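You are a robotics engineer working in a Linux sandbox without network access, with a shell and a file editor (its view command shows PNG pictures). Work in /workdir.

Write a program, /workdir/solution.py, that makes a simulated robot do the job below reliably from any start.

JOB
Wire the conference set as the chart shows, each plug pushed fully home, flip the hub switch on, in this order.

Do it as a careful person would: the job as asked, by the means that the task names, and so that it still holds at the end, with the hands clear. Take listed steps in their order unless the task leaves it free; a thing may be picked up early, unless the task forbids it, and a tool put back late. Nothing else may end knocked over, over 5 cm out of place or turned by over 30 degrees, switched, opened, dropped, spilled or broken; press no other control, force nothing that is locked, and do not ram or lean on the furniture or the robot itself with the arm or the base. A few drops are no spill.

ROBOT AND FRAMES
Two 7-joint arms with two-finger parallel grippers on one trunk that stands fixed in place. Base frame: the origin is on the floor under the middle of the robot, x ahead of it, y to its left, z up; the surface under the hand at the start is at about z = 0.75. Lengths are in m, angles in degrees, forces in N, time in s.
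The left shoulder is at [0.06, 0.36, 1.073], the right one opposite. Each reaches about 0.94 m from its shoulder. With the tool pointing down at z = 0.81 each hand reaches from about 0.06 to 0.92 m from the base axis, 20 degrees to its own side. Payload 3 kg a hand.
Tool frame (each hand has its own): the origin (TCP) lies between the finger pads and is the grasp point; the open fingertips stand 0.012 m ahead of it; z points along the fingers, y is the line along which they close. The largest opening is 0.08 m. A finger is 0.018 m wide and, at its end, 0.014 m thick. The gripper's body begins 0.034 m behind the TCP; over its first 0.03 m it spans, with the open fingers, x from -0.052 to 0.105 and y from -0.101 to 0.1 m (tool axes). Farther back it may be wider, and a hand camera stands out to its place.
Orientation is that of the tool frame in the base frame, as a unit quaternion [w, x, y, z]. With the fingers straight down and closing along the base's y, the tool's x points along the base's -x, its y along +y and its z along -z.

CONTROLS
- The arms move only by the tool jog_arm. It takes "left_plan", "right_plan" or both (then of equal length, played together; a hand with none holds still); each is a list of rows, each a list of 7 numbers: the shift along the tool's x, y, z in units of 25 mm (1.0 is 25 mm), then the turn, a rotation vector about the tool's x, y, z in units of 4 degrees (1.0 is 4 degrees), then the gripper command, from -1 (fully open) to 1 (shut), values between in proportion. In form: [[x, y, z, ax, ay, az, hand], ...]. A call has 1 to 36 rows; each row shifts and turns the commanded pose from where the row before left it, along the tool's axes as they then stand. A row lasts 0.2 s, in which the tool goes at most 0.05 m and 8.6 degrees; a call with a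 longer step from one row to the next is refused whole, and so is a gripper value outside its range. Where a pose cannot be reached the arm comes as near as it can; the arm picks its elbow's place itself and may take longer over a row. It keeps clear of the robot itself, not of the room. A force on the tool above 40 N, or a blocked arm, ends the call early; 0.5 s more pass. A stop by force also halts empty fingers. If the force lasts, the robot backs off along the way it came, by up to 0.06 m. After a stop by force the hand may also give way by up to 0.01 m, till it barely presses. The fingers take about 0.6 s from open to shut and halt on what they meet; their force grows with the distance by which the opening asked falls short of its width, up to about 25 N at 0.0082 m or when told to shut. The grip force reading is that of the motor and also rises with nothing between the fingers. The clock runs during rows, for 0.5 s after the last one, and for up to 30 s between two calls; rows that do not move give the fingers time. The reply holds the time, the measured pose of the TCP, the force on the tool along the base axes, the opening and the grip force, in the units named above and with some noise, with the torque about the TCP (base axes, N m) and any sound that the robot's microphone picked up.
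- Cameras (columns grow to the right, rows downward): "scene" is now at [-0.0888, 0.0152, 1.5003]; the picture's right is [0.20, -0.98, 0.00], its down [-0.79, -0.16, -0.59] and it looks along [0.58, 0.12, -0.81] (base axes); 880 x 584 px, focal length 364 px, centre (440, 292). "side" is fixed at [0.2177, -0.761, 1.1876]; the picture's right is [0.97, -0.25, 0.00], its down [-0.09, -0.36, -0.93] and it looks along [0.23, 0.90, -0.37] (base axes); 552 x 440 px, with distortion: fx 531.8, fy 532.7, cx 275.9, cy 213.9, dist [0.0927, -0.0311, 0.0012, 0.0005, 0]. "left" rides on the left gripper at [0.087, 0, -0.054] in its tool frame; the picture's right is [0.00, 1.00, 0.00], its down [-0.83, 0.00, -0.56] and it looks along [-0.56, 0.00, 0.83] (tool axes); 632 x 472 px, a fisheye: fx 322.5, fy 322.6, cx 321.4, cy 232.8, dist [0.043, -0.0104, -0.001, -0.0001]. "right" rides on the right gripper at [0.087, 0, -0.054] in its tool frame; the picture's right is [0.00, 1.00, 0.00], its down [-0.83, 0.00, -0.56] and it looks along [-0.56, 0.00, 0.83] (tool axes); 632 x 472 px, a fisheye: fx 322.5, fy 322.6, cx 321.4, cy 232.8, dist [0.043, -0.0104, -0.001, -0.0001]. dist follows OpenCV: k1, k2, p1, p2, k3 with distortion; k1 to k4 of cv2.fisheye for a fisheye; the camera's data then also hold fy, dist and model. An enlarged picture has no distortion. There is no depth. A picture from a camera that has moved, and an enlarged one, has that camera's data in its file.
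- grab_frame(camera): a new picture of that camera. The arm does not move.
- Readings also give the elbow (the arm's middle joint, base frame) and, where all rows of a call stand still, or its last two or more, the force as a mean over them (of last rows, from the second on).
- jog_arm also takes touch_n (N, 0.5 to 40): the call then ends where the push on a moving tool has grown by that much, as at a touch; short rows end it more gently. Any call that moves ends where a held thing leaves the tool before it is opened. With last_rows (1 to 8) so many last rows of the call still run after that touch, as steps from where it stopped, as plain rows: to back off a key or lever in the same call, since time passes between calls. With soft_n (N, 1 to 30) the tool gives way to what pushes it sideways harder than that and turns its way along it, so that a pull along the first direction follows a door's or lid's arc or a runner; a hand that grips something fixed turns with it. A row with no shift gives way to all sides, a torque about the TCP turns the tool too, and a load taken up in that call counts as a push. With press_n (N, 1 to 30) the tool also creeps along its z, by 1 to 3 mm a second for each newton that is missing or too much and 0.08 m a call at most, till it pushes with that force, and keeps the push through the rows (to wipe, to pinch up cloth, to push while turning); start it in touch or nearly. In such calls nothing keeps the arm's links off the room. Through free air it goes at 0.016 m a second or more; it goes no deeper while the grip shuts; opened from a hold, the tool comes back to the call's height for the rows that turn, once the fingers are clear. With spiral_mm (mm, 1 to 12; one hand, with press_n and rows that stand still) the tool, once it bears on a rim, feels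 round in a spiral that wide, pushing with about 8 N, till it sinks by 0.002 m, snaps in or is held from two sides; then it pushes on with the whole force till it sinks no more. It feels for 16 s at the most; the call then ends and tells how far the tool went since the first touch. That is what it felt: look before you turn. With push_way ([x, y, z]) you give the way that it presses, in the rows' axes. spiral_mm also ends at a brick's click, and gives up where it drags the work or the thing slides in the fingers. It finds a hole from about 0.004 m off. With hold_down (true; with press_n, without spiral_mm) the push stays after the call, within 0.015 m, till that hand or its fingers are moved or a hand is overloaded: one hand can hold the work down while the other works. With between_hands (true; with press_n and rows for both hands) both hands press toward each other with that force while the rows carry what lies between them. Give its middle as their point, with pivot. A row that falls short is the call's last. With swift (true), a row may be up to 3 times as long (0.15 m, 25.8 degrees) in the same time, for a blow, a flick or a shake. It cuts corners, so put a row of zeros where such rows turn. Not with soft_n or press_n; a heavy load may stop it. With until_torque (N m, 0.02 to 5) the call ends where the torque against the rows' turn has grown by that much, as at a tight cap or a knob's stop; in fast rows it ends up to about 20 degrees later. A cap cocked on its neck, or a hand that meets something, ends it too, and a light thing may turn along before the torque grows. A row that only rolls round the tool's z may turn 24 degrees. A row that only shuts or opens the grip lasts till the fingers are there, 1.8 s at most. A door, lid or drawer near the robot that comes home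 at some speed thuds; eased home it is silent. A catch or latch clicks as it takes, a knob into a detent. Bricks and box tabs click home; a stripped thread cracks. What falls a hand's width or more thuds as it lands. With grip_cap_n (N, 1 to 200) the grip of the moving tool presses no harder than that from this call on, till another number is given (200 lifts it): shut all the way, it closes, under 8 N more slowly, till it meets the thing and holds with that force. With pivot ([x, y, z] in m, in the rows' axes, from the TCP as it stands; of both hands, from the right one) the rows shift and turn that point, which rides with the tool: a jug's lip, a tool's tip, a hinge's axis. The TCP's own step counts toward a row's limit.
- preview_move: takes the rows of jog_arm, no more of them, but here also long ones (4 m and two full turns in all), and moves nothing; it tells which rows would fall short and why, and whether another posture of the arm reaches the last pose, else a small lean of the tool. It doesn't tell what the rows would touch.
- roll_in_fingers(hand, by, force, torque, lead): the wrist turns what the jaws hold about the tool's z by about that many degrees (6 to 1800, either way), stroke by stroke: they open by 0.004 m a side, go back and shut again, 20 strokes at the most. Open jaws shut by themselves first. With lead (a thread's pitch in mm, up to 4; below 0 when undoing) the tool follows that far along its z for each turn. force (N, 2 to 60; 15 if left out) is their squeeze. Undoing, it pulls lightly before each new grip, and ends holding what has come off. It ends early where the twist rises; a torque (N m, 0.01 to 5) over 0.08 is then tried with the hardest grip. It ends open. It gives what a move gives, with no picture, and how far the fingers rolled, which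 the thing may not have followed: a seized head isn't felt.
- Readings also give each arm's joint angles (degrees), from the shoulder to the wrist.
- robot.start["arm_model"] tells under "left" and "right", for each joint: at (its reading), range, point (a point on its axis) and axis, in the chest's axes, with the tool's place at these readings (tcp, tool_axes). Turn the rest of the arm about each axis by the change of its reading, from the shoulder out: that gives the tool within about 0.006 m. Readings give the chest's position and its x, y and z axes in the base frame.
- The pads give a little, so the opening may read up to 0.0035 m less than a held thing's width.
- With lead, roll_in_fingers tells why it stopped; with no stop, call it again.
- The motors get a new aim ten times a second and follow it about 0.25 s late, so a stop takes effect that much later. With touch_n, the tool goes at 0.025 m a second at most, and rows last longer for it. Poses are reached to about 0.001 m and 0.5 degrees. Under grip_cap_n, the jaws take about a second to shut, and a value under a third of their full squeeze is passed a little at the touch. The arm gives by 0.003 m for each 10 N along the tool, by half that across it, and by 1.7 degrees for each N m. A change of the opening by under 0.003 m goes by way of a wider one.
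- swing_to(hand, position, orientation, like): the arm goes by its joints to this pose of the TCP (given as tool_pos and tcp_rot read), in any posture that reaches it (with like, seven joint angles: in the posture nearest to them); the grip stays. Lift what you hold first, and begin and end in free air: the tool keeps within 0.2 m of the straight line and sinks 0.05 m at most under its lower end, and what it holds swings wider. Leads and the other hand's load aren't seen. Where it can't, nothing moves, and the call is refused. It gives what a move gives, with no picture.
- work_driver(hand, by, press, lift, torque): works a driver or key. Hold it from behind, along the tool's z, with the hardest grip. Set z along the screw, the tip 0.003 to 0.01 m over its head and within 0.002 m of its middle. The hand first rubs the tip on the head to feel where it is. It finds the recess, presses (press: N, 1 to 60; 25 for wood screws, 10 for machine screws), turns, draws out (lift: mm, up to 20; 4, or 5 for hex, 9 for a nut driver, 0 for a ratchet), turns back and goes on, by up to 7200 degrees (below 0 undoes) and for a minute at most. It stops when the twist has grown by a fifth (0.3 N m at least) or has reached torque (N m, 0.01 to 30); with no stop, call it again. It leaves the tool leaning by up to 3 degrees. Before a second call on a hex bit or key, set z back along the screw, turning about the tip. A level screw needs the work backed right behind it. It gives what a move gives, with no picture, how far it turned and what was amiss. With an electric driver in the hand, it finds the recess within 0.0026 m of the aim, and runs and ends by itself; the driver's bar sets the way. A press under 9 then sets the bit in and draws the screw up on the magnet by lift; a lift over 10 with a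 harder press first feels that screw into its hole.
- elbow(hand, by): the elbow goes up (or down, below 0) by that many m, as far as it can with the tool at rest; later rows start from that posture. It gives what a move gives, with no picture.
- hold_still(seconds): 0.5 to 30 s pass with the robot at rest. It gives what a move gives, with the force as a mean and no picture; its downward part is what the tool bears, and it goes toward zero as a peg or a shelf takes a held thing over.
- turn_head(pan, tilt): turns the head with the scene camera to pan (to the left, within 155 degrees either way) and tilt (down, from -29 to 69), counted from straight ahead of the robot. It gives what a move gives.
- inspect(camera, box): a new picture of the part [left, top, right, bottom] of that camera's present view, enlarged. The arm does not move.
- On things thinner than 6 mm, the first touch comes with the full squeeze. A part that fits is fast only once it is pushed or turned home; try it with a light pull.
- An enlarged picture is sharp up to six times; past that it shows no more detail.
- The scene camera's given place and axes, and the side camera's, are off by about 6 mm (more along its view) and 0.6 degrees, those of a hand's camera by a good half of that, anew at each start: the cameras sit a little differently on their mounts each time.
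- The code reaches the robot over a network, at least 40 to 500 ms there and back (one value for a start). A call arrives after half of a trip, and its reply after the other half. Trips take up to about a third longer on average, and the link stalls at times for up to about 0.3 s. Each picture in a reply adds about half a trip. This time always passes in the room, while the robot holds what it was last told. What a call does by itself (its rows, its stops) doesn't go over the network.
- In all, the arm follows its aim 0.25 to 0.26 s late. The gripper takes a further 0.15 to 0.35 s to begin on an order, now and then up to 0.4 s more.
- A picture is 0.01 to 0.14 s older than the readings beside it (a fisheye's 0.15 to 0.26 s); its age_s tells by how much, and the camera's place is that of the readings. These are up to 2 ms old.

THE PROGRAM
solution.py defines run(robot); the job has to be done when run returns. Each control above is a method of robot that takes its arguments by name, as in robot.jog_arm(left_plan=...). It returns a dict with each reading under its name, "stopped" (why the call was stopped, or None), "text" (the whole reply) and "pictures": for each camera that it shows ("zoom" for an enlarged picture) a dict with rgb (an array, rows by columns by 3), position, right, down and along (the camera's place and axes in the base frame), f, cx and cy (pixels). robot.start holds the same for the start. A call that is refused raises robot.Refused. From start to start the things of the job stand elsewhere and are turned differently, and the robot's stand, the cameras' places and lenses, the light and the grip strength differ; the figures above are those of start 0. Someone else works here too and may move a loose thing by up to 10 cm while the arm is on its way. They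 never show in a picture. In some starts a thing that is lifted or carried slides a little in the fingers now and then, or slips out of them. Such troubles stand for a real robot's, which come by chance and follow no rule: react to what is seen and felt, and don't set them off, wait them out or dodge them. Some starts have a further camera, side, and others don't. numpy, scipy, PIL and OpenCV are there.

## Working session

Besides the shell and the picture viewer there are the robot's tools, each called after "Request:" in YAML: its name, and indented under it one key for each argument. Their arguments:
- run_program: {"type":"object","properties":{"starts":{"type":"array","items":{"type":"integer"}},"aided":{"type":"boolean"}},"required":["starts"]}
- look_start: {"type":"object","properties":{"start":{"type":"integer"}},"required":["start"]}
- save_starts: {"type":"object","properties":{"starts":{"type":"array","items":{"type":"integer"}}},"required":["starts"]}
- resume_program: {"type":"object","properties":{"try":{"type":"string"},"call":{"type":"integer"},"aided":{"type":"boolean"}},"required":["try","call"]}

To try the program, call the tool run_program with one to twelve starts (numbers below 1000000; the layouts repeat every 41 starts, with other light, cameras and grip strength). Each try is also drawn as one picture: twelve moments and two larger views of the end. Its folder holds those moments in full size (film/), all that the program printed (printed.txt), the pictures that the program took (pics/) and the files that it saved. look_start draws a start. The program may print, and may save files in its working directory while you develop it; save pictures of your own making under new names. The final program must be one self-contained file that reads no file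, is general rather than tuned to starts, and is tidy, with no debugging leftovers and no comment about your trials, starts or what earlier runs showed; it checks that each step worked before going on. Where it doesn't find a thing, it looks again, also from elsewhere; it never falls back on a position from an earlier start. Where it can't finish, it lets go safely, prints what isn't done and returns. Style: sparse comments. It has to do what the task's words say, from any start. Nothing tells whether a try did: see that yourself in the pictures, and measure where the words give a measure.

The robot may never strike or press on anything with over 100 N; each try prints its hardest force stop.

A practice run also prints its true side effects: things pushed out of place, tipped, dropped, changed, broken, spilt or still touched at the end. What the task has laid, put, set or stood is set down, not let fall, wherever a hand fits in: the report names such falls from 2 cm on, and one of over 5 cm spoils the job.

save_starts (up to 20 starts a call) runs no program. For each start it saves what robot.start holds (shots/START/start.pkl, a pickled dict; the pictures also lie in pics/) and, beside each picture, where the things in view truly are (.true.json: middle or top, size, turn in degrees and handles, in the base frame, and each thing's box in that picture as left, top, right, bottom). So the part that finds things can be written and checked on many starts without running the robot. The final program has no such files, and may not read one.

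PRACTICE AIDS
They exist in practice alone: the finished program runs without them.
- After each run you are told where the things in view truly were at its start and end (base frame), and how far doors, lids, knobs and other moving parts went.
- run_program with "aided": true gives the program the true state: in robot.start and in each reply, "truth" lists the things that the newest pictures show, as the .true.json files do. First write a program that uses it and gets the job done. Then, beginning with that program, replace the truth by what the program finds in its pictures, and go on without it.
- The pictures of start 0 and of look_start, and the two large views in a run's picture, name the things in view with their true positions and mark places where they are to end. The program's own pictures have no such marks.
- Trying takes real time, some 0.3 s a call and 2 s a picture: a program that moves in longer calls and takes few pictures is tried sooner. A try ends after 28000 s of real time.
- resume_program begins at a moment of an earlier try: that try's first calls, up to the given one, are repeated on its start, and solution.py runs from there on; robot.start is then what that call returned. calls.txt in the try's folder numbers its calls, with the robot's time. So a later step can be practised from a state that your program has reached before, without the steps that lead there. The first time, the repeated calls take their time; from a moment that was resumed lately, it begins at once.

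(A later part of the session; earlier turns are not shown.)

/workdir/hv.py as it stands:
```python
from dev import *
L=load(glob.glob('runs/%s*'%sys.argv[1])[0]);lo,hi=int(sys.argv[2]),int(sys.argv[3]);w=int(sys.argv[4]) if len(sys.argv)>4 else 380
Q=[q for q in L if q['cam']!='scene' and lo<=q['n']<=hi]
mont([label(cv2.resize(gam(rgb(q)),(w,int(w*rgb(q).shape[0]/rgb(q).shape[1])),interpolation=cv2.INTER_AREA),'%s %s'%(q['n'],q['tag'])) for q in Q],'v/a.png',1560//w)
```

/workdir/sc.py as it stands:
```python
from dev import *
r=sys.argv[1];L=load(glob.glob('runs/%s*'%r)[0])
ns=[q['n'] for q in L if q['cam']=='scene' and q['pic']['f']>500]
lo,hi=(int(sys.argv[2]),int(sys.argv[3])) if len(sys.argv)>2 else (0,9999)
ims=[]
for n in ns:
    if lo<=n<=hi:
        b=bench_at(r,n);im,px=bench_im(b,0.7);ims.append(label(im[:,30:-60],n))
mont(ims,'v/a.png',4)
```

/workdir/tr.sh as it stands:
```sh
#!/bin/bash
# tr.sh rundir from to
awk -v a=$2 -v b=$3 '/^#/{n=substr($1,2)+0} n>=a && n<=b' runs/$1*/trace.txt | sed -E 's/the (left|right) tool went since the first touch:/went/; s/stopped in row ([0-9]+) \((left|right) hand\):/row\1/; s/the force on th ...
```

```bash
cd /workdir && python sc.py 033_start93 40 999; ./tr.sh 033_start93 121 200 | cut -c1-170; cp v/a.png v/b.png; python hv.py 033_start93 138 247 310
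```

```text
#121 238.0 r make_room [ 500.2 -485.1 1369.8] F [0.4, 0.0, -0.2] w 0.0191 
#122 240.6 l hover [ 307.9 -117.5 980.1] F [0.1, 1.2, -0.1] w 0.0192 [ 62 5 0 127 0 49 -33] e260 [ 63 5 0 127 0 48 -33]
#123 242.0 l hover [ 306.6 -116.6 844.3] F [0.5, 1.1, -0.2] w 0.0142 [ 61 20 1 130 -1 30 -32] e196 
 > fit_cable white S([ 309.3 -118.6] 261.1 0.80)
#125 243.9 l set_fingers [ 308.6 -118.1 778.3] F [-0.3, 0.3, 0.4] w 0.0142 
#126 247.0 l set_fingers [ 309.8 -117.9 762.4] F [0.0, -0.7, -0.5] w 0.0142 touch
#127 247.8 l set_fingers [ 309.8 -117.9 762.4] F [0.4, -0.1, -0.6] w 0.0142 
#128 248.8 l pull_out [ 309.8 -117.9 762.4] F [0.1, 0.0, -0.2] w 0.0024 
#129 256.6 l pull_out [ 312.7 -141.1 931.2] F [0.2, -0.1, -0.9] w 0.0024 
#130 264.4 l pull_out [ 425.7 -156.3 1037.7] F [0.3, -1.3, -0.9] w 0.0024 
#131 268.5 l pull_out [ 508. -160.1 1068.2] F [0.3, 0.3, -0.1] w 0.0024 
#132 276.3 l pull_out [ 267.5 -160. 811. ] F [-1.3, 0.1, 0.8] w 0.0024 
#133 277.9 l pull_out [ 267.6 -159.8 811. ] F [0.5, 1.1, 0.2] w 0.0699 
#134 279.1 l pull_out [ 266.3 -158.9 851. ] F [0.4, 0.0, -0.4] w 0.0699 
 > pull_out white True
#135 280.3 l rise [ 269. -157.6 981.9] F [0.8, -0.1, -0.9] w 0.0699 
#136 283.1 l rest [ 449.3 365.6 1219.4] F [-0.7, 0.2, -0.2] w 0.0699 [ 0 -31 -1 127 0 84 -1] e358 
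#137 285.1 r rest [ 449.9 -334.8 1219.6] F [-0.1, 0.4, 0.0] w 0.0191 [ 1 -30 2 127 1 84 3] e-357 
 > bench 138 plugged 6 empty 6 [0, 2, 0, 0, 2]
 > best_grip white device Grip(l [ 401. -124.] yaw -7 p25 roll 0 style (False, 25, 0) hold [-30. 0. 9.5])
#139 288.8 r make_room [ 499.7 -484.8 1369.9] F [0.2, -0.4, 0.0] w 0.0191 
#140 293.4 l hover [ 400.8 -123.8 979.5] F [0.6, 0.3, 0.8] w 0.0699 [137 52 -83 125 50 40 21] e124 [137 54 -84 124 52 42 19]
#141 295.3 l hover [ 401.6 -123.9 848. ] F [-0.5, -0.5, 0.3] w 0.0272 [125 56 -63 123 62 27 16] e87 
 > fit_plug white S([ 417.1 -127.8] -8.0 0.74)
 > best_grip white device Grip(l [ 401. -126.] yaw -8 p25 roll 0 style (False, 25, 0) hold [-30. 0. 9.5])
#143 297.9 l set_fingers [ 401.6 -126.6 780.4] F [-0.6, -0.7, 0.5] w 0.0245 
#144 299.9 l set_fingers [ 401.1 -125.4 768.5] F [-0.3, -0.7, 0.2] w 0.0245 touch
#145 300.7 l set_fingers [ 400.4 -125.3 768.8] F [1.0, 0.5, 0.9] w 0.0245 
#146 301.9 l pick_up [ 400.5 -126.8 808.3] F [0.0, -0.8, -0.3] w 0.0245 
 > pick_up white device None
#147 303.3 l rise [ 399.6 -123.7 977.2] F [0.6, -0.2, -0.6] w 0.0245 
#148 308.0 l rest [ 450. 365.4 1220.3] F [-0.3, 0.0, 0.3] w 0.0245 [ 0 -30 0 127 0 84 -1] e362 
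#149 309.9 r rest [ 450.2 -334.6 1219.6] F [0.2, 1.0, 0.5] w 0.0191 [ 1 -30 2 127 1 84 2] e-357 
 > bench 150 plugged 6 empty 6 [0, 2, 0, 0, 2]
 > best_grip white hub Grip(r [ 452. -198.] yaw -3 p0 roll 0 style (False, 0, 0) hold [-18. 0. 7.3])
#151 313.3 r hover [ 452.4 -197.5 979.6] F [-0.1, -0.6, 0.1] w 0.0191 [ 28 -14 -5 148 -2 45 27] e-363 [ 28 -14 -6 148 -2 45 27]
#152 314.7 r hover [ 449.7 -196.2 844.5] F [0.3, 0.0, -0.7] w 0.0271 [ 28 6 -4 152 1 22 25] e-313 
 > fit_plug white S([ 455.4 -198.7] 0.5 0.80)
 > best_grip white hub Grip(r [ 451. -199.] yaw 0 p0 roll 0 style (False, 0, 0) hold [-18. 0. 7.3])
#154 317.2 r set_fingers [ 451.2 -197.7 778.4] F [1.1, -0.4, 0.6] w 0.0271 
#155 319.4 r set_fingers [ 451.4 -198.4 763.3] F [-1.1, 1.1, -0.4] w 0.0271 
#156 320.6 r pick_up [ 451.4 -198.4 763.2] F [-0.2, -0.7, -0.8] w 0.0165 
#157 322.2 r pick_up [ 451.8 -197.9 823.8] F [-0.2, -0.5, -0.2] w 0.0165 
 > pick_up white hub Grip(r [ 451. -198.] yaw 0 p0 roll 0 style (False, 0, 0) hold [-18. 0. 8.])
#158 325.2 r sight_socket [528.3 6.8 873.7] F [-0.2, -0.3, -0.1] w 0.0165 [ 38 24 1 118 0 39 38] e-234 
 > find_socket white S([592.3 50.9] 0.1 0.99)
#160 328.0 r push_in [559.2 51.2 788.7] F [0.1, -0.4, -0.6] w 0.0165 
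#161 331.1 r push_in [575.6 50.7 790.9] F [-1.0, 0.1, 0.1] w 0.0165 heard: snap touch
 > pin_is_in True
 > push_in Grip(r [ 451. -198.] yaw 0 p0 roll 0 style (False, 0, 0) hold [-18. 0. 8.])
#162 332.2 r let_go [575.9 50.9 791.7] F [-0.1, -1.1, -0.6] w 0.024 
#163 334.6 r let_go [530.1 48.7 979.4] F [-0.2, -0.2, -0.7] w 0.024 
#164 337.0 r rest [ 449.4 -337.5 1219.7] F [-0.1, 0.2, -0.6] w 0.024 [ 1 -30 2 127 1 84 2] e-359 
 > bench 165 plugged 7 empty 5 [0, 1, 0, 0, 2]
 > best_grip white device Grip(l [ 434. -101.] yaw -68 p25 roll 0 style (False, 25, 0) hold [-30. 0. 9.5])
#166 340.9 r make_room [ 499.8 -485.3 1369.6] F [0.8, -1.1, -1.0] w 0.024 
#167 345.2 l hover [ 433.5 -100.7 980.1] F [-0.4, 0.9, 0.1] w 0.0245 [124 28 -75 128 65 35 -63] e180 [126 31 -78 127 68 38 -65]
#168 346.6 l hover [ 432.1 -101.2 841.5] F [-0.4, -0.2, 0.3] w 0.0272 [106 41 -52 124 91 31 -82] e105 
 > fit_plug white S([ 437.8 -119. ] -71.5 0.81)
 > best_grip white device Grip(l [ 433. -104.] yaw -72 p25 roll 0 style (False, 25, 0) hold [-30. 0. 9.5])
#170 349.6 l set_fingers [ 433. -105.2 779.8] F [0.2, -0.4, 0.4] w 0.0272 
#171 351.8 l set_fingers [ 433.2 -103.8 765.9] F [0.5, 0.0, 0.1] w 0.0272 
#172 352.8 l pick_up [ 433.1 -104.8 765.9] F [-0.6, -0.1, 1.3] w 0.0162 
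#173 356.2 l pick_up [ 433. -105.3 825.1] F [0.3, 1.0, 0.0] w 0.0162 
 > pick_up white device Grip(l [ 433. -105.] yaw -72 p25 roll 0 style (False, 25, 0) hold [-30. 0. 10.8])
#174 360.4 l sight_socket [522.4 250.4 885.9] F [0.9, 0.0, 0.1] w 0.0162 [104 42 -76 146 93 24 -48] e122 
 > find_socket white S([588. 291.8] -4.2 0.98)
#176 363.4 l push_in [543.5 294.6 792.1] F [0.6, 0.0, 0.6] w 0.0162 
#177 365.9 l push_in [554.8 294.9 793.4] F [-2.5, -0.7, 0.6] w 0.0162 touch
#178 367.5 l push_in [556. 294.5 793.3] F [-0.2, 0.2, -0.3] w 0.0162 touch
#179 369.7 l pin_is_in [556. 293.7 798.9] F [0.2, -0.3, 0.2] w 0.0162 
#180 370.9 l pin_is_in [556. 295.1 793.1] F [-3.3, -0.3, 0.5] w 0.0162 
 > pin_is_in False
#181 372.3 l push_in [539.4 296.9 793.6] F [0.2, 0.0, -0.1] w 0.0162 
#182 373.5 l push_in [529.3 297.4 833.4] F [-0.4, 0.5, 0.0] w 0.0162 
 > push_in None
#183 375.5 l lay_down [470.9 282.1 783.4] F [0.4, 0.8, -0.3] w 0.0162 
#184 377.8 l lay_down [470.7 282.9 766. ] F [0.2, 0.3, 0.9] w 0.0162 touch
#185 379.0 l lay_down [470.7 282.9 766. ] F [-0.4, -0.4, 0.8] w 0.0273 
#186 380.2 l lay_down [469.4 282.6 805.9] F [-0.8, 0.0, -0.9] w 0.0273 
 > lay_down None
#187 381.6 l rise [470.1 284.8 981.4] F [-0.1, 0.4, 0.8] w 0.0273 
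#188 386.4 l rest [ 449.8 364.7 1220.3] F [0.0, 0.6, 0.2] w 0.0273 [ 0 -30 0 126 0 84 0] e362 
#189 388.4 r rest [ 449.4 -334.7 1219.6] F [0.5, 0.0, 0.8] w 0.024 [ 1 -30 2 127 1 84 3] e-355 
 > bench 190 plugged 7 empty 5 [0, 1, 0, 0, 2]
 > best_grip white device Grip(l [485. 299.] yaw 36 p20 roll 0 style (False, 20, 0) hold [-26. 0. 9.3])
#191 395.2 l hover [484.9 299.2 979.5] F [0.4, 0.7, -0.2] w 0.0273 [ 139 29 -123 157 18 28 36] e231 [ 142 27 -126 157 13 27 40]
#192 396.8 l hover [485.5 296.5 843.8] F [-0.9, -0.1, -0.1] w 0.0273 [ 80 19 -63 158 3 2 53] e235 
 > fit_plug white S([495.9 314.2] 43.0 0.39)
 > best_grip white device Grip(l [487. 306.] yaw 43 p20 roll 0 style (False, 20, 0) hold [-26. 0. 9.3])
#194 399.8 l set_fingers [487.9 306.2 780.3] F [0.1, -0.3, -0.3] w 0.0273 
#195 401.9 l set_fingers [487. 306.1 764.7] F [-0.3, -0.3, -1.0] w 0.0273 
#196 403.1 l pick_up [487.1 306.2 764.6] F [0.0, -0.2, 0.7] w 0.0098 
#197 404.3 l pick_up [487.1 306.2 764.6] F [-0.5, 0.3, 1.2] w 0.0267 
#198 405.5 l pick_up [487.5 306.6 806.5] F [-0.4, -0.3, -0.3] w 0.0267 
 > pick_up white device None
#199 407.0 l rise [489.1 304.9 982.1] F [0.4, -0.3, 0.0] w 0.0267 
#200 411.7 l rest [ 449.8 365.1 1220. ] F [0.0, -0.3, 0.4] w 0.0267 [ 0 -30 0 127 0 84 -1] e360 
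 > bench 201 plugged 7 empty 5 [0, 1, 0, 0, 2]
 > best_grip white device Grip(l [489. 308.] yaw 44 p0 roll 0 style (True, 0, 0) hold [-18. 0. 7.3])
```

View /workdir/v/b.png

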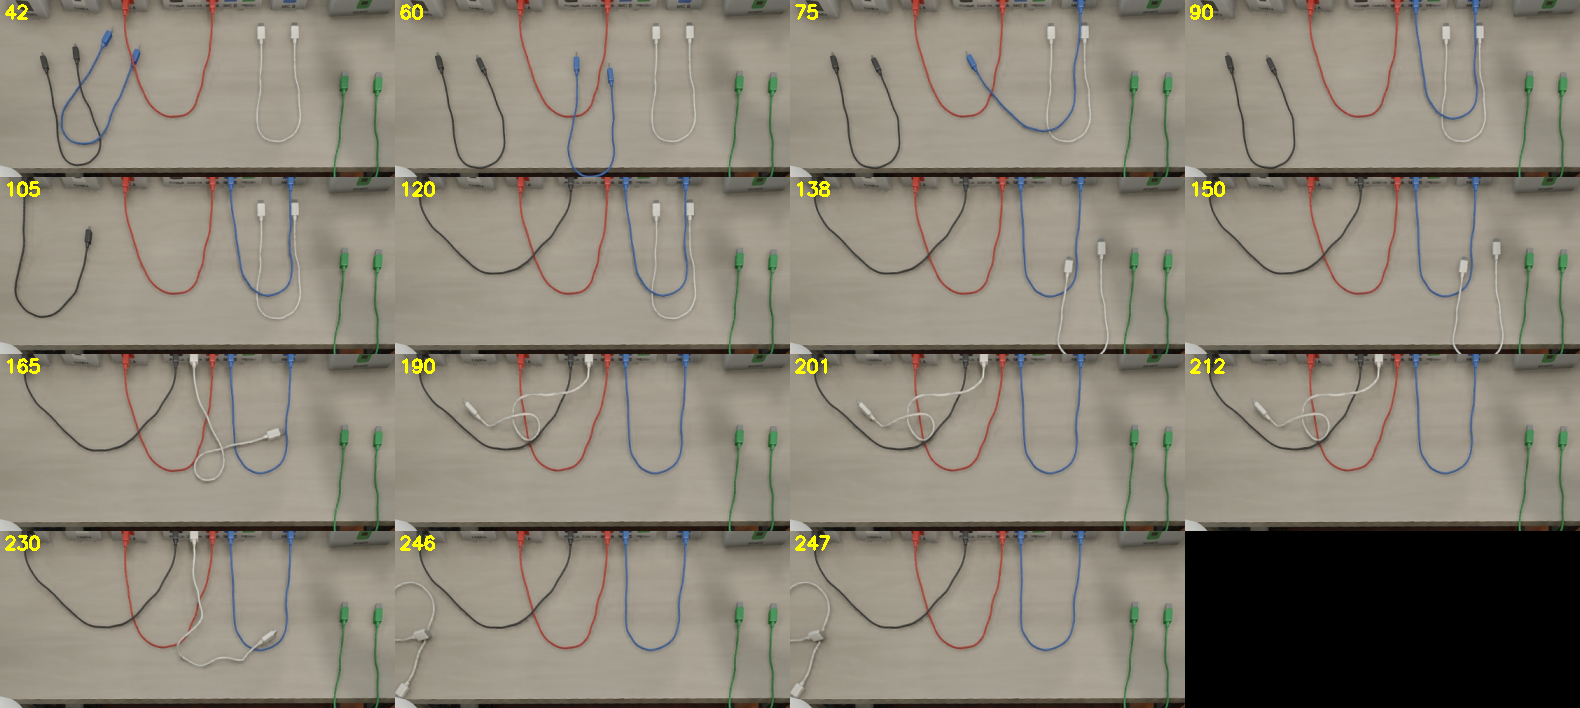

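View /workdir/v/a.png

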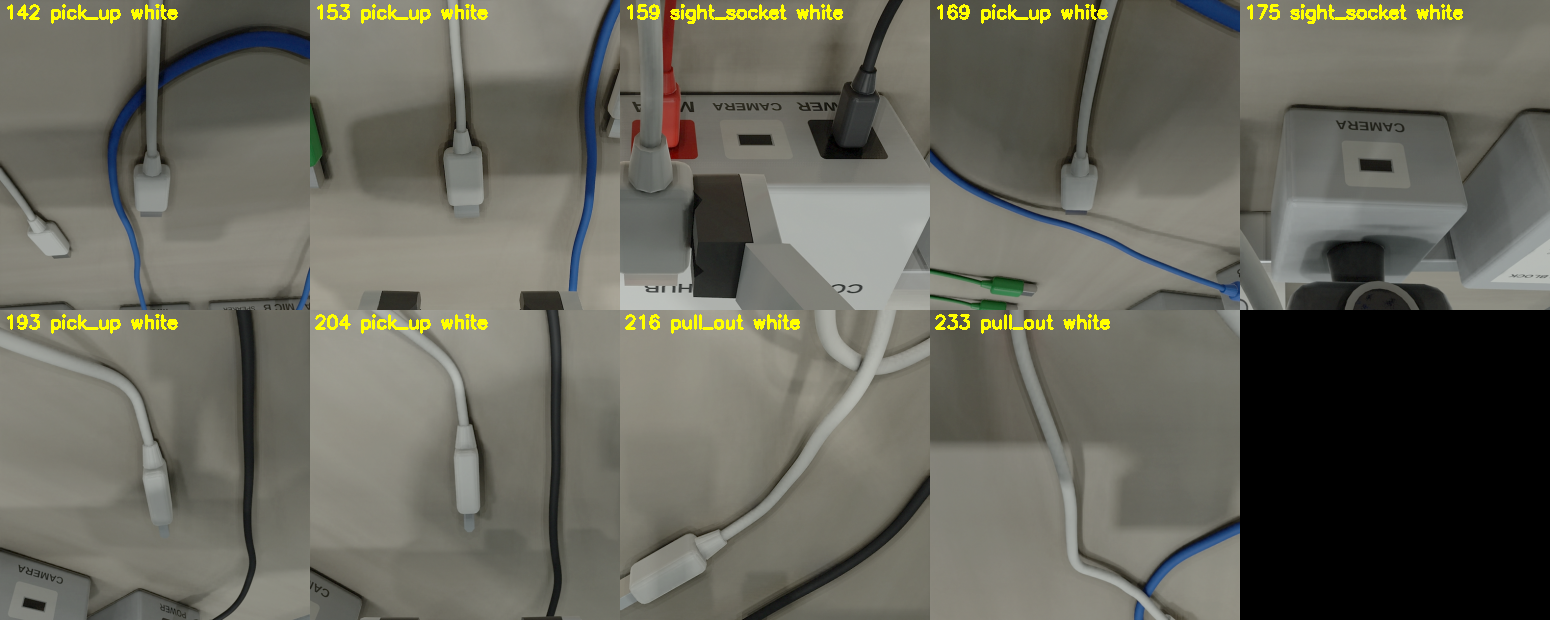

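```bash
cd /workdir && wc -l src/*.py && cat src/80_job.py
```

```text
   144 src/10_base.py
    43 src/20_mount.py
    92 src/30_socket.py
    40 src/35_block.py
   133 src/40_plug.py
    68 src/45_joints.py
   118 src/50_arm.py
   158 src/60_bench.py
    62 src/65_trace.py
   287 src/70_plan.py
   129 src/72_tow.py
    13 src/75_switch.py
   461 src/80_job.py
    59 src/base0.py
    25 src/e1.py
    29 src/e2.py
    66 src/e3.py
    95 src/e4.py
    50 src/e5.py
    72 src/rec.py
     1 src/x1.py
    17 src/x2.py
     7 src/x3.py
    28 src/x4.py
    26 src/x5.py
    18 src/x6.py
    12 src/x7.py
  2253 total
ORDER = ("red", "black", "white", "green", "blue")
TRIES = 10
ROUNDS = 3
HOVER = 0.08
# How a held plug may be off: its nose up, in degrees, and to the left, in mm.
FEELS = [(0, 0), (5, 0), (10, 0), (-4.5, 0), (15, 0), (0, 2.2), (0, -2.2)]
REST_POSTURE = np.array([0, -30, 0, 127, 0, 84, 0])


class Job:
    def __init__(self, robot):
        self.robot = robot
        self.arms = [Arm(robot, "left"), Arm(robot, "right")]
        self.bench = Bench(robot)
        self.grips_tried, self.cables_tried = Counter(), []
        self.snapped, self.loose = set(), []
        self.switched_on = False

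    def other(self, arm):
        return self.arms[arm is self.arms[0]]

    def rise(self, arm):
        if arm.aim[2] < SAFE_HEIGHT - 0.01:
            arm.go(at_height(arm.aim, SAFE_HEIGHT), step=0.048)

    def rest_place(self, arm):
        return np.array([0.45, self.bench.middle + 0.35 * arm.sign, 1.22])

    def rest(self, arm):
        """Takes an empty hand up, out of the head camera's view and the other arm's way."""
        if np.linalg.norm(arm.aim - self.rest_place(arm)) > 0.03:
            self.rise(arm)
            arm.swing(self.rest_place(arm), tool_axes(), REST_POSTURE)

    def make_room(self, arm, path):
        """Takes a resting hand farther off if the other one's path comes near it."""
        place = self.rest_place(arm)
        if min(abs(point[1] - place[1]) for point, _ in path) < 0.25 and np.linalg.norm(arm.aim - place) < 0.03:
            arm.swing(place + ([0.15, 0, 0.15] if arm.side == "left" else [0.05, -0.15, 0.15]), tool_axes(), REST_POSTURE)

    def look(self):
        for arm in self.arms:
            self.rest(arm)
        self.bench.look()

    def hand_view(self, arm):
        return arm.look(np.array([0.48, self.bench.middle + 0.2 * arm.sign, TABLE]), 0.27)

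    def look_until(self, found):
        """Looks with each hand's camera from two places, till found() holds."""
        for x, arm in product((0.45, 0.38), self.arms):
            if found():
                break
            arm.go([x, self.bench.middle + 0.2 * arm.sign, 1.1], still=2)
            self.bench.read(self.hand_view(arm))
            self.rest(arm)
        return found()

    def prepare(self):
        for arm in self.arms:
            self.rest(arm)
            arm.set_width(0.03)
            arm.calibrate() or arm.calibrate()
        self.bench.look()
        if self.bench.hub:
            self.bench.align([self.hand_view(arm) for arm in self.arms])
        return self.look_until(lambda: self.bench.hub)

    def hover(self, arm, path, posture, width):
        """Brings the empty hand over the start of a path, in a posture that suits all of it."""
        self.make_room(self.other(arm), path)
        here = [(arm.aim, arm.aim_axes), (path[1][0] + HOVER * UP, path[1][1])]
        if arm.aim[2] < SAFE_HEIGHT - 0.01 and arm.linkage.ease(arm.joints, here + path[1:], self.bench.wall) > EASY:
            return True
        self.rise(arm)
        return arm.swing(*path[0], posture) and arm.follow(here[1:], width=width, step=0.048, still=1)

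    def set_fingers(self, arm, place, axes, width, feel):
        """Brings the open fingers down to a place, or on to the table; tells how far above the place they ended."""
        if not arm.follow([(place + up * MM * UP, axes) for up in (50, 26, 21, 18, 16)], width, 0.025):
            return np.inf
        heights = np.r_[4, 3, 2, np.arange(1.2, -8 if feel else 1, -0.8)] * MM + place[2]
        touched = not arm.follow([(at_height(arm.aim, z), axes) for z in heights], step=0.003, touch_n=3)
        short = arm.position[2] - place[2]
        if touched:
            if feel and not arm.felt_table and abs(short) < 2 * MM:
                arm.table, arm.felt_table = arm.table + short, True
            arm.shift(0.3 * MM * UP)
        return short

    def pick_up(self, colour, plug, end):
        """Takes hold of a plug, if it can for that end's socket, and lifts it; None if the hand stays empty."""
        bench, kind = self.bench, KINDS[colour]
        grip = None if dangles(bench, plug) else best_grip(bench, self.arms, colour, plug, end, self.grips_tried)
        if grip is None or not self.hover(grip.arm, route(bench, grip), grip.posture, grip.width):
            return None
        arm = grip.arm
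        guess = plug._replace(point=at_height(plug.point, arm.table + kind.height / 2 * MM))
        view = arm.look(guess.point - 0.008 * heading(plug.yaw), 0.065)
        plug = fit_plug(view, colour, guess)
        if plug.score < 0.35:
            return None
        strands = find_strands(bench, view, colour, plug, plug.point - guess.point)
        grip = best_grip(bench, [arm], colour, plug, end, self.grips_tried, strands)
        if grip is None:
            return None
        if rests_on_strand(plug, strands) and not self.grips_tried:
            grip = grip._replace(socket=None)
        self.grips_tried.update([grip.style, grip.socket is None])
        feel = not (arm.felt_table or grip.pitch > 10 or abs(grip.axes[2, 1]) > 0.01)
        if (self.hover(arm, route(bench, grip), grip.posture, grip.width)
                and self.set_fingers(arm, grip.place, grip.axes, grip.width, feel) < (7 - grip.pitch / 6) * MM):
            arm.set_width(0)
            if self.holds(grip):
                middle = arm.table + (kind.height + max(self.excess(grip), 0)) / 2 * MM
                raised = arm.position[2] - grip.place[2] - (middle - guess.point[2])
                grip = grip._replace(place=arm.position, hold=grip.hold + raised * UP)
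                arm.follow(lift_path(bench, grip), step=0.02)
                return grip
            arm.set_width(grip.width)
        arm.shift(0.04 * UP, step=0.02)
        return None

    def excess(self, grip):
        """By how many mm the thing between the fingers is wider than the plug."""
        return grip.arm.opening / MM + 0.8 - KINDS[grip.colour].width

    def holds(self, grip):
        """A plug with a round pin may also be held by its edges."""
        return -1.7 < self.excess(grip) < (5 if len(KINDS[grip.colour].hole) == 1 else 1.1)

    def lay_down(self, grip, wanted):
        """Sets a held plug down on a free spot."""
        arm, spot, axes = grip.arm, free_spot(self.bench, grip, wanted), tool_axes(0, grip.pitch)
        arm.follow([(at_height(spot, CARRY_HEIGHT), axes), (at_height(spot, arm.table + 0.035), axes)], step=0.02)
        arm.go(at_height(arm.aim, arm.table + tip_depth(grip.pitch) + MM), step=0.003, touch_n=3)
        arm.set_width(grip.width)
        arm.shift(0.04 * UP, step=0.02)

    def pull_out(self, colour):
        """Draws a lead out from among the others by its cable and lays it down on top; tells whether that worked."""
        tow = best_tow(self.bench, self.arms, colour, self.cables_tried)
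        if tow is None:
            return False
        arm, (place, axes) = tow.arm, tow.draw[0]
        self.cables_tried.append(place)
        if not self.hover(arm, from_above(tow.draw + tow.lay), tow.posture, CABLE_OPENING):
            return False
        guess = tow.cable._replace(point=at_height(place, arm.table + 2 * MM))
        cable = fit_cable(arm.look(guess.point, 0.05), colour, guess)
        if cable.score < 0.35:
            return False
        place, axes = at_height(cable.point, place[2]), frame(cable.yaw - guess.yaw) @ axes
        done = False
        if self.set_fingers(arm, place, axes, CABLE_OPENING, True) < 6 * MM:
            arm.set_width(0)
            if 1.5 * MM < arm.opening < 5 * MM:
                done = arm.follow(tow.draw[1:], step=0.005, touch_n=4) and arm.follow(tow.lay, step=0.012)
                if not done and arm.opening > 1.5 * MM:
                    arm.go(place + 0.05 * UP, axes, step=0.005, touch_n=4)
            arm.set_width(0.07 if arm.aim[2] > place[2] + 0.015 else CABLE_OPENING)
        arm.shift(0.04 * UP, step=0.02)
        return done

    def sight_socket(self, grip, end):
        """Looks at a socket past the held plug, from one side and then from the other."""
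        arm, guess = grip.arm, self.bench.socket(grip.colour, end)
        guess = guess._replace(point=at_height(guess.point, arm.table + SOCKET_HEIGHT))
        side = near_side(self.bench, grip, guess)
        for side, radius in ((side, 0.06), (-side, 0.08)):
            if not arm.follow(sight_path(self.bench, grip, guess, side), step=0.025, still=1):
                break
            if socket := find_socket(arm.look(guess.point, radius), grip.colour, guess, radius / 3, radius / 3):
                self.bench.set_socket(grip.colour, end, socket)
                return socket
        return None

    def push_in(self, grip, socket, feeling):
        """Pushes the plug into its socket, at once or after feeling for it; gives the grip with which the pin went in."""
        arm, way, lead_in = grip.arm, heading(socket.yaw), entry_path(grip, socket)[:-1]
        arm.snapped = False
        for trial in [skewed(grip, *feel) for feel in FEELS] if feeling else [grip]:
            place, axes = entry_path(trial, socket)[-1]
            if not arm.close_in(lead_in + [(place, axes)], way):
                break
            lead_in, stroke = [], [(place + far * way, axes) for far in (MM, self.bench.rear + 0.02 - place[0])]
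            arm.follow(stroke, step=0.002, touch_n=8 if feeling else 15)
            if feeling and not self.pin_is_in(arm, way):
                continue
            for _ in range(1 + feeling):
                if not arm.snapped:
                    arm.follow(stroke[1:], step=0.002, touch_n=15)
            if feeling or self.pin_is_in(arm, way):
                return trial
        arm.shift(-(KINDS[grip.colour].pin + 8) * MM * way, step=0.005)
        arm.go(arm.aim + 0.04 * UP - 0.01 * way, tool_axes(socket.yaw, grip.pitch), step=0.02)
        return None

    def pin_is_in(self, arm, way):
        """A plug that is in its socket can't rise without the device."""
        if arm.snapped:
            return True
        place = arm.aim
        free = arm.shift(6 * MM * UP - MM * way, step=0.0015, still=3, touch_n=6) and arm.force[2] > -1.6
        arm.go(place, step=0.003)
        return not free

    def push_by_boot(self, grip, way):
        """Takes a new hold behind a plug that is partly in, so that the hand neither cocks it nor meets the device."""
        arm = grip.arm
        arm.set_width((KINDS[grip.colour].width + 6) * MM)
        arm.shift(-(boot_hold(grip.pitch) + grip.hold[0]) * way + (3 * MM - grip.hold[2]) * UP, step=0.01)
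        arm.set_width(0)
        for force in (16, 26):
            if arm.opening > 2 * MM and not arm.snapped:
                arm.shift(0.04 * way, step=0.0015, touch_n=force)

    def let_go(self, arm, colour):
        arm.set_width((KINDS[colour].width + 7) * MM)
        arm.follow(exit_path(arm.aim, arm.aim_axes), step=0.03)

    def hoist(self, grip):
        draw, lay = hoist_paths(self.bench, grip)
        self.make_room(self.other(grip.arm), draw + lay)
        hangs_free = grip.arm.follow(draw, step=0.005, touch_n=4)
        if self.holds(grip):
            grip.arm.follow(lay if hangs_free else lay[-1:], step=0.012)

    def seat(self, grip, end, feeling):
        """Puts the held plug into its socket and lets go of it; tells whether that worked."""
        bench, arm, port = self.bench, grip.arm, (grip.colour, end)
        socket = self.holds(grip) and self.sight_socket(grip, end)
        grip = socket and self.holds(grip) and self.push_in(grip, socket, feeling)
        if not grip:
            return False
        way = heading(socket.yaw)
        front = at_height(arm.position - frame(socket.yaw) @ grip.hold, socket.point[2])
        bench.set_socket(*port, socket._replace(point=front + max((socket.point - front) @ way, 0) * way))
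        bench.plugged.add(port)
        if not arm.snapped:
            self.push_by_boot(grip, way)
        self.grips_tried.clear()
        self.let_go(arm, grip.colour)
        if arm.snapped:
            self.snapped.add(port)
        else:
            self.snapped.discard(port)
            self.check_plugs([port])
        return True

    def wire_end(self, colour, end, plug, buried):
        """Tries to seat one plug of a lead; tells whether the plug could be picked up."""
        grip = self.pick_up(colour, plug, end)
        if grip is None:
            return False
        arm = grip.arm
        if buried and self.holds(grip):
            self.hoist(grip)
        # Feeling around may kink the cable, so after a first miss the plug is only gripped anew.
        seated = grip.socket and (self.seat(grip, end, False) or self.grips_tried[False] > 1 and self.seat(grip, end, True))
        if not seated and arm.opening > 2 * MM:
            toward = np.clip(self.bench.socket(colour, end).point[1] - arm.position[1], -0.08, 0.08)
            self.lay_down(grip, np.array([0.46, arm.position[1] + toward, TABLE]))
        return True

    def wire_lead(self, colour):
        """A lead that lies under a wired one, or whose plugs can't be picked up twice running, is pulled out first."""
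        bench = self.bench
        self.grips_tried, self.cables_tried = Counter(), []
        buried = colour in bench.unwired() and bool(bench.crossing(colour) - bench.unwired())
        misses = 2 * buried
        for _ in range(TRIES):
            if not bench.open_ends(colour):
                return
            if colour == "black" and colour not in bench.devices:
                self.fetch_block()
            elif not self.look_until(lambda: colour in bench.devices and len(bench.lines[colour])):
                return
            elif (self.wire_end(colour, *pairings(bench, colour)[-misses], buried) if misses < 2 and bench.loose[colour]
                  else self.pull_out(colour)):
                misses, buried = 0, False
            else:
                misses = (misses + 1) % 4
            self.look()

    def is_home(self, colour, end):
        """Looks down on a seated plug, notes where it is and tells whether its body is up against the device."""
        socket = self.bench.socket(colour, end)
        arm = nearer_arm(self.bench, self.arms, socket)
        socket = socket._replace(point=at_height(socket.point, arm.table + SOCKET_HEIGHT))
        self.rest(self.other(arm))
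        self.rise(arm)
        arm.go(at_height(socket.point + [0.04, 0, 0], SAFE_HEIGHT + 0.015), tool_axes(), still=1)
        view = arm.look(socket.point - HALF_BODY * heading(socket.yaw), 0.055)
        plug = fit_seated_plug(view, colour, socket)
        if plug.score < 0.25:
            return False
        front = fit_front(view, plug)
        self.bench.set_socket(colour, end, plug._replace(yaw=(front or plug).yaw))
        return front is not None and np.linalg.norm(front.point - plug.point) < 0.9 * MM

    def press_home(self, colour, end):
        """Presses a seated plug again by its boot; tells whether it snaps in, or stands firm where it once did."""
        bench = self.bench
        grip = boot_grip(bench, self.arms, colour, end)
        if grip is None or not self.hover(grip.arm, from_above([(grip.place, grip.axes)]), grip.posture, grip.width):
            return False
        arm = grip.arm
        firm = arm.snapped = False
        if self.set_fingers(arm, grip.place, grip.axes, grip.width, False) < 5 * MM:
            arm.set_width(0)
            if arm.opening > 2 * MM:
                firm = not arm.shift((bench.rear - 0.02 - grip.place[0]) * heading(grip.socket.yaw), step=0.0015,
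                                     touch_n=14 if (colour, end) in self.snapped else 22)
            else:
                bench.plugged.discard((colour, end))
        if arm.snapped:
            self.snapped.add((colour, end))
        self.let_go(arm, colour)
        return arm.snapped or firm and (colour, end) in self.snapped

    def check_plugs(self, ports):
        """Presses those plugs home that haven't snapped in or stand off; returns the ones that stay loose."""
        loose = [port for port in sorted(ports, key=lambda port: -self.bench.socket(*port).point[1])
                 if not (self.is_home(*port) and port in self.snapped or self.press_home(*port))]
        if loose:
            self.look()
            self.bench.plugged -= self.bench.empty.keys() & loose
        return loose

    def unfinished(self):
        return [port for port in product(KINDS, ENDS) if port not in self.bench.plugged or port in self.loose]

    def work(self):
        for _ in range(ROUNDS if self.prepare() else 0):
            for colour in ORDER:
                # The black lead is stretched the widest, and would drag along one that lies across it.
                for across in sorted(self.bench.crossing(colour) & self.bench.unwired()) if colour == "black" else ():
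                    self.wire_lead(across)
                self.wire_lead(colour)
            self.loose = self.check_plugs(self.bench.plugged)
            if not self.unfinished():
                self.switch_on()
                return

    def switch_on(self):
        """Slides the switch over with the outside of a finger, so that the hand keeps off the microphones."""
        arm, hub = self.arms[1], self.bench.hub
        for _ in range(4):
            axes, right = tool_axes(hub.yaw, 8), heading(hub.yaw - 90)
            above = hub.point + frame(hub.yaw) @ [-0.03, -0.04, 0.12]
            arm.follow([(at_height(above, SAFE_HEIGHT), axes), (above, axes)], width=0.05, still=1)
            view = arm.look(hub.point + frame(hub.yaw) @ SWITCH_PLACE, 0.05)
            slider = find_slider(view, hub)
            if slider is None:
                continue
            if (slider - hub.point) @ right + SWITCH_PLACE[1] > 0.7 * SWITCH_TRAVEL:
                self.switched_on = True
                return
            start = at_height(slider - 0.05 * right - 0.002 * heading(hub.yaw), arm.table + 0.073)
            arm.follow([(start + 0.04 * UP, axes), (start + 0.015 * UP, axes)], step=0.02)
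            if arm.go(start, step=0.004, touch_n=4):
                arm.shift((SWITCH_TRAVEL + 0.012) * right, step=0.002, touch_n=5)
                arm.shift(-0.006 * right)
            arm.shift(0.04 * UP, step=0.02)

    def sight_block(self, block):
        arm = self.arms[0]
        arm.go([block.point[0] - 0.03, self.bench.middle + 0.35, TABLE + 0.18], tool_axes(), width=0.08, still=1)
        block = find_block(arm.look(block.point, 0.11), block.point, 0.06, block.yaw + np.arange(-40, 41, 5))
        return block if block.score > 0.62 else None

    def rake_block(self, block):
        """Draws the power block sideways from beside the chart, where the hand has no room."""
        arm, axes = self.arms[0], tool_axes(-90, 15)
        extent = np.abs(frame(block.yaw)[1, :2]) @ BLOCK_SIZE[:2] / 2
        hook = block.point + [0.004, -extent - 0.01, 0.002]
        arm.follow([(block.point + [0, 0.03, 0.08], axes), (block.point + [0.004, -0.01, 0.022], axes)], width=0)
        if arm.follow([(hook + 0.02 * UP, axes), (hook, axes)], step=0.005, touch_n=5):
            arm.shift([0, self.bench.middle + 0.31 - hook[1], 0], step=0.005, touch_n=20)
        arm.follow([(arm.position - [0, 0.004, 0], axes), (arm.position + 0.07 * UP, axes)])

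    def fetch_block(self):
        """Brings the power block from behind the rail, where no plug fits in, to the end of the row."""
        arm, bench = self.arms[0], self.bench
        goal = block_goal(bench)
        for colour, plugs in bench.loose.items():
            for plug in plugs:
                if abs(plug.point[1] - goal[1]) < 0.07 and plug.point[0] > goal[0] - 0.082:
                    if grip := self.pick_up(colour, plug, None):
                        self.lay_down(grip, np.array([goal[0] - 0.11, *plug.point[1:]]))
                    else:
                        self.pull_out(colour)
                    return
        middle = np.array([0.72, bench.middle + 0.35, goal[2]])
        block = find_block(bench.head_view(self.robot.grab_frame(camera="scene")["pictures"]["scene"], bench.camera_error),
                           middle, 0.16, np.arange(-60, 61, 5))
        arm.go([0.55, middle[1], TABLE + 0.25])
        block = self.sight_block(block if block.score > 0.55 else Sighting(middle, 0, 0))
        if block and block.point[0] < bench.rear + 0.09:
            front = block.point - BLOCK_SIZE[0] / 2 * heading(block.yaw)
            bench.set_socket("black", "device", block._replace(point=at_height(front, TABLE + SOCKET_HEIGHT)))
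            return
        if block and block.point[1] < bench.middle + 0.335:
            self.rake_block(block)
            block = self.sight_block(block._replace(point=block.point + [0, 0.04, 0]))
        if not block or block.point[1] < bench.middle + 0.335:
            return
        axes = tool_axes(block.yaw, -12)
        arm.close_in([(block.point + 0.07 * UP, axes), (block.point + 0.022 * UP, axes)], -UP)
        arm.follow([(block.point + 0.02 * UP, axes), (block.point - 0.006 * UP, axes)], step=0.004, touch_n=6)
        if arm.position[2] < block.point[2] + 2 * MM:
            arm.set_width(0)
            if abs(arm.opening - BLOCK_SIZE[1]) < 3 * MM:
                self.carry_block(goal)
            else:
                arm.set_width(0.08)

    def carry_block(self, goal):
        """Carries the block with the fingers above the camera, and sets it down, farther forward if it meets something."""
        arm, axes, height = self.arms[0], tool_axes(0, -12), goal[2] + 0.09
        if not arm.follow([(at_height(arm.aim, height), arm.aim_axes), (at_height(goal + [0.19, 0, 0], height), axes),
                           (at_height(goal, height), axes)], step=0.012) and arm.opening < 0.06:
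            return
        for spot in goal - np.outer([0, 0.02, 0.04], heading(0)):
            heights = np.r_[height, goal[2] + np.arange(10, -20, -2) * MM]
            arm.go(at_height(arm.aim, height), step=0.012)
            arm.follow([(at_height(spot, z), axes) for z in heights], step=0.005, touch_n=4)
            if arm.position[2] < goal[2] + 0.015:
                break
        arm.set_width(0.08)
        if arm.position[2] > goal[2] + 0.015:
            return
        # Held by its front, the block slides into the row without the hand meeting the camera beside it.
        arm.go(arm.position - [0.036, 0, 0.006], tool_axes(0, 12), step=0.01)
        arm.set_width(0)
        arm.go([self.bench.devices.get("white", self.bench.hub).point[0], *arm.aim[1:]], step=0.005)
        arm.set_width(0.08)
        arm.shift([-0.03, 0, 0.03], step=0.02)

    def finish(self):
        for arm in self.arms:
            if arm.width == 0 and arm.opening > 2 * MM:
                arm.go(at_height(arm.aim, arm.table + 0.013), step=0.005, touch_n=3)
                arm.set_width(min(arm.opening + 0.008, 0.08))
            self.rest(arm)

    def report(self):
        left = [f"{colour} lead at the {end}" for colour, end in self.unfinished()]
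        left += [] if self.switched_on else ["hub switch"]
        print("Not done: " + ", ".join(left) if left else "All ten plugs are home and the hub is switched on.")


def run(robot):
    job = Job(robot)
    for step in (job.work, job.finish):
        try:
            step()
        except robot.Refused as refusal:
            print("The robot refused a call:", refusal)
    job.report()
```

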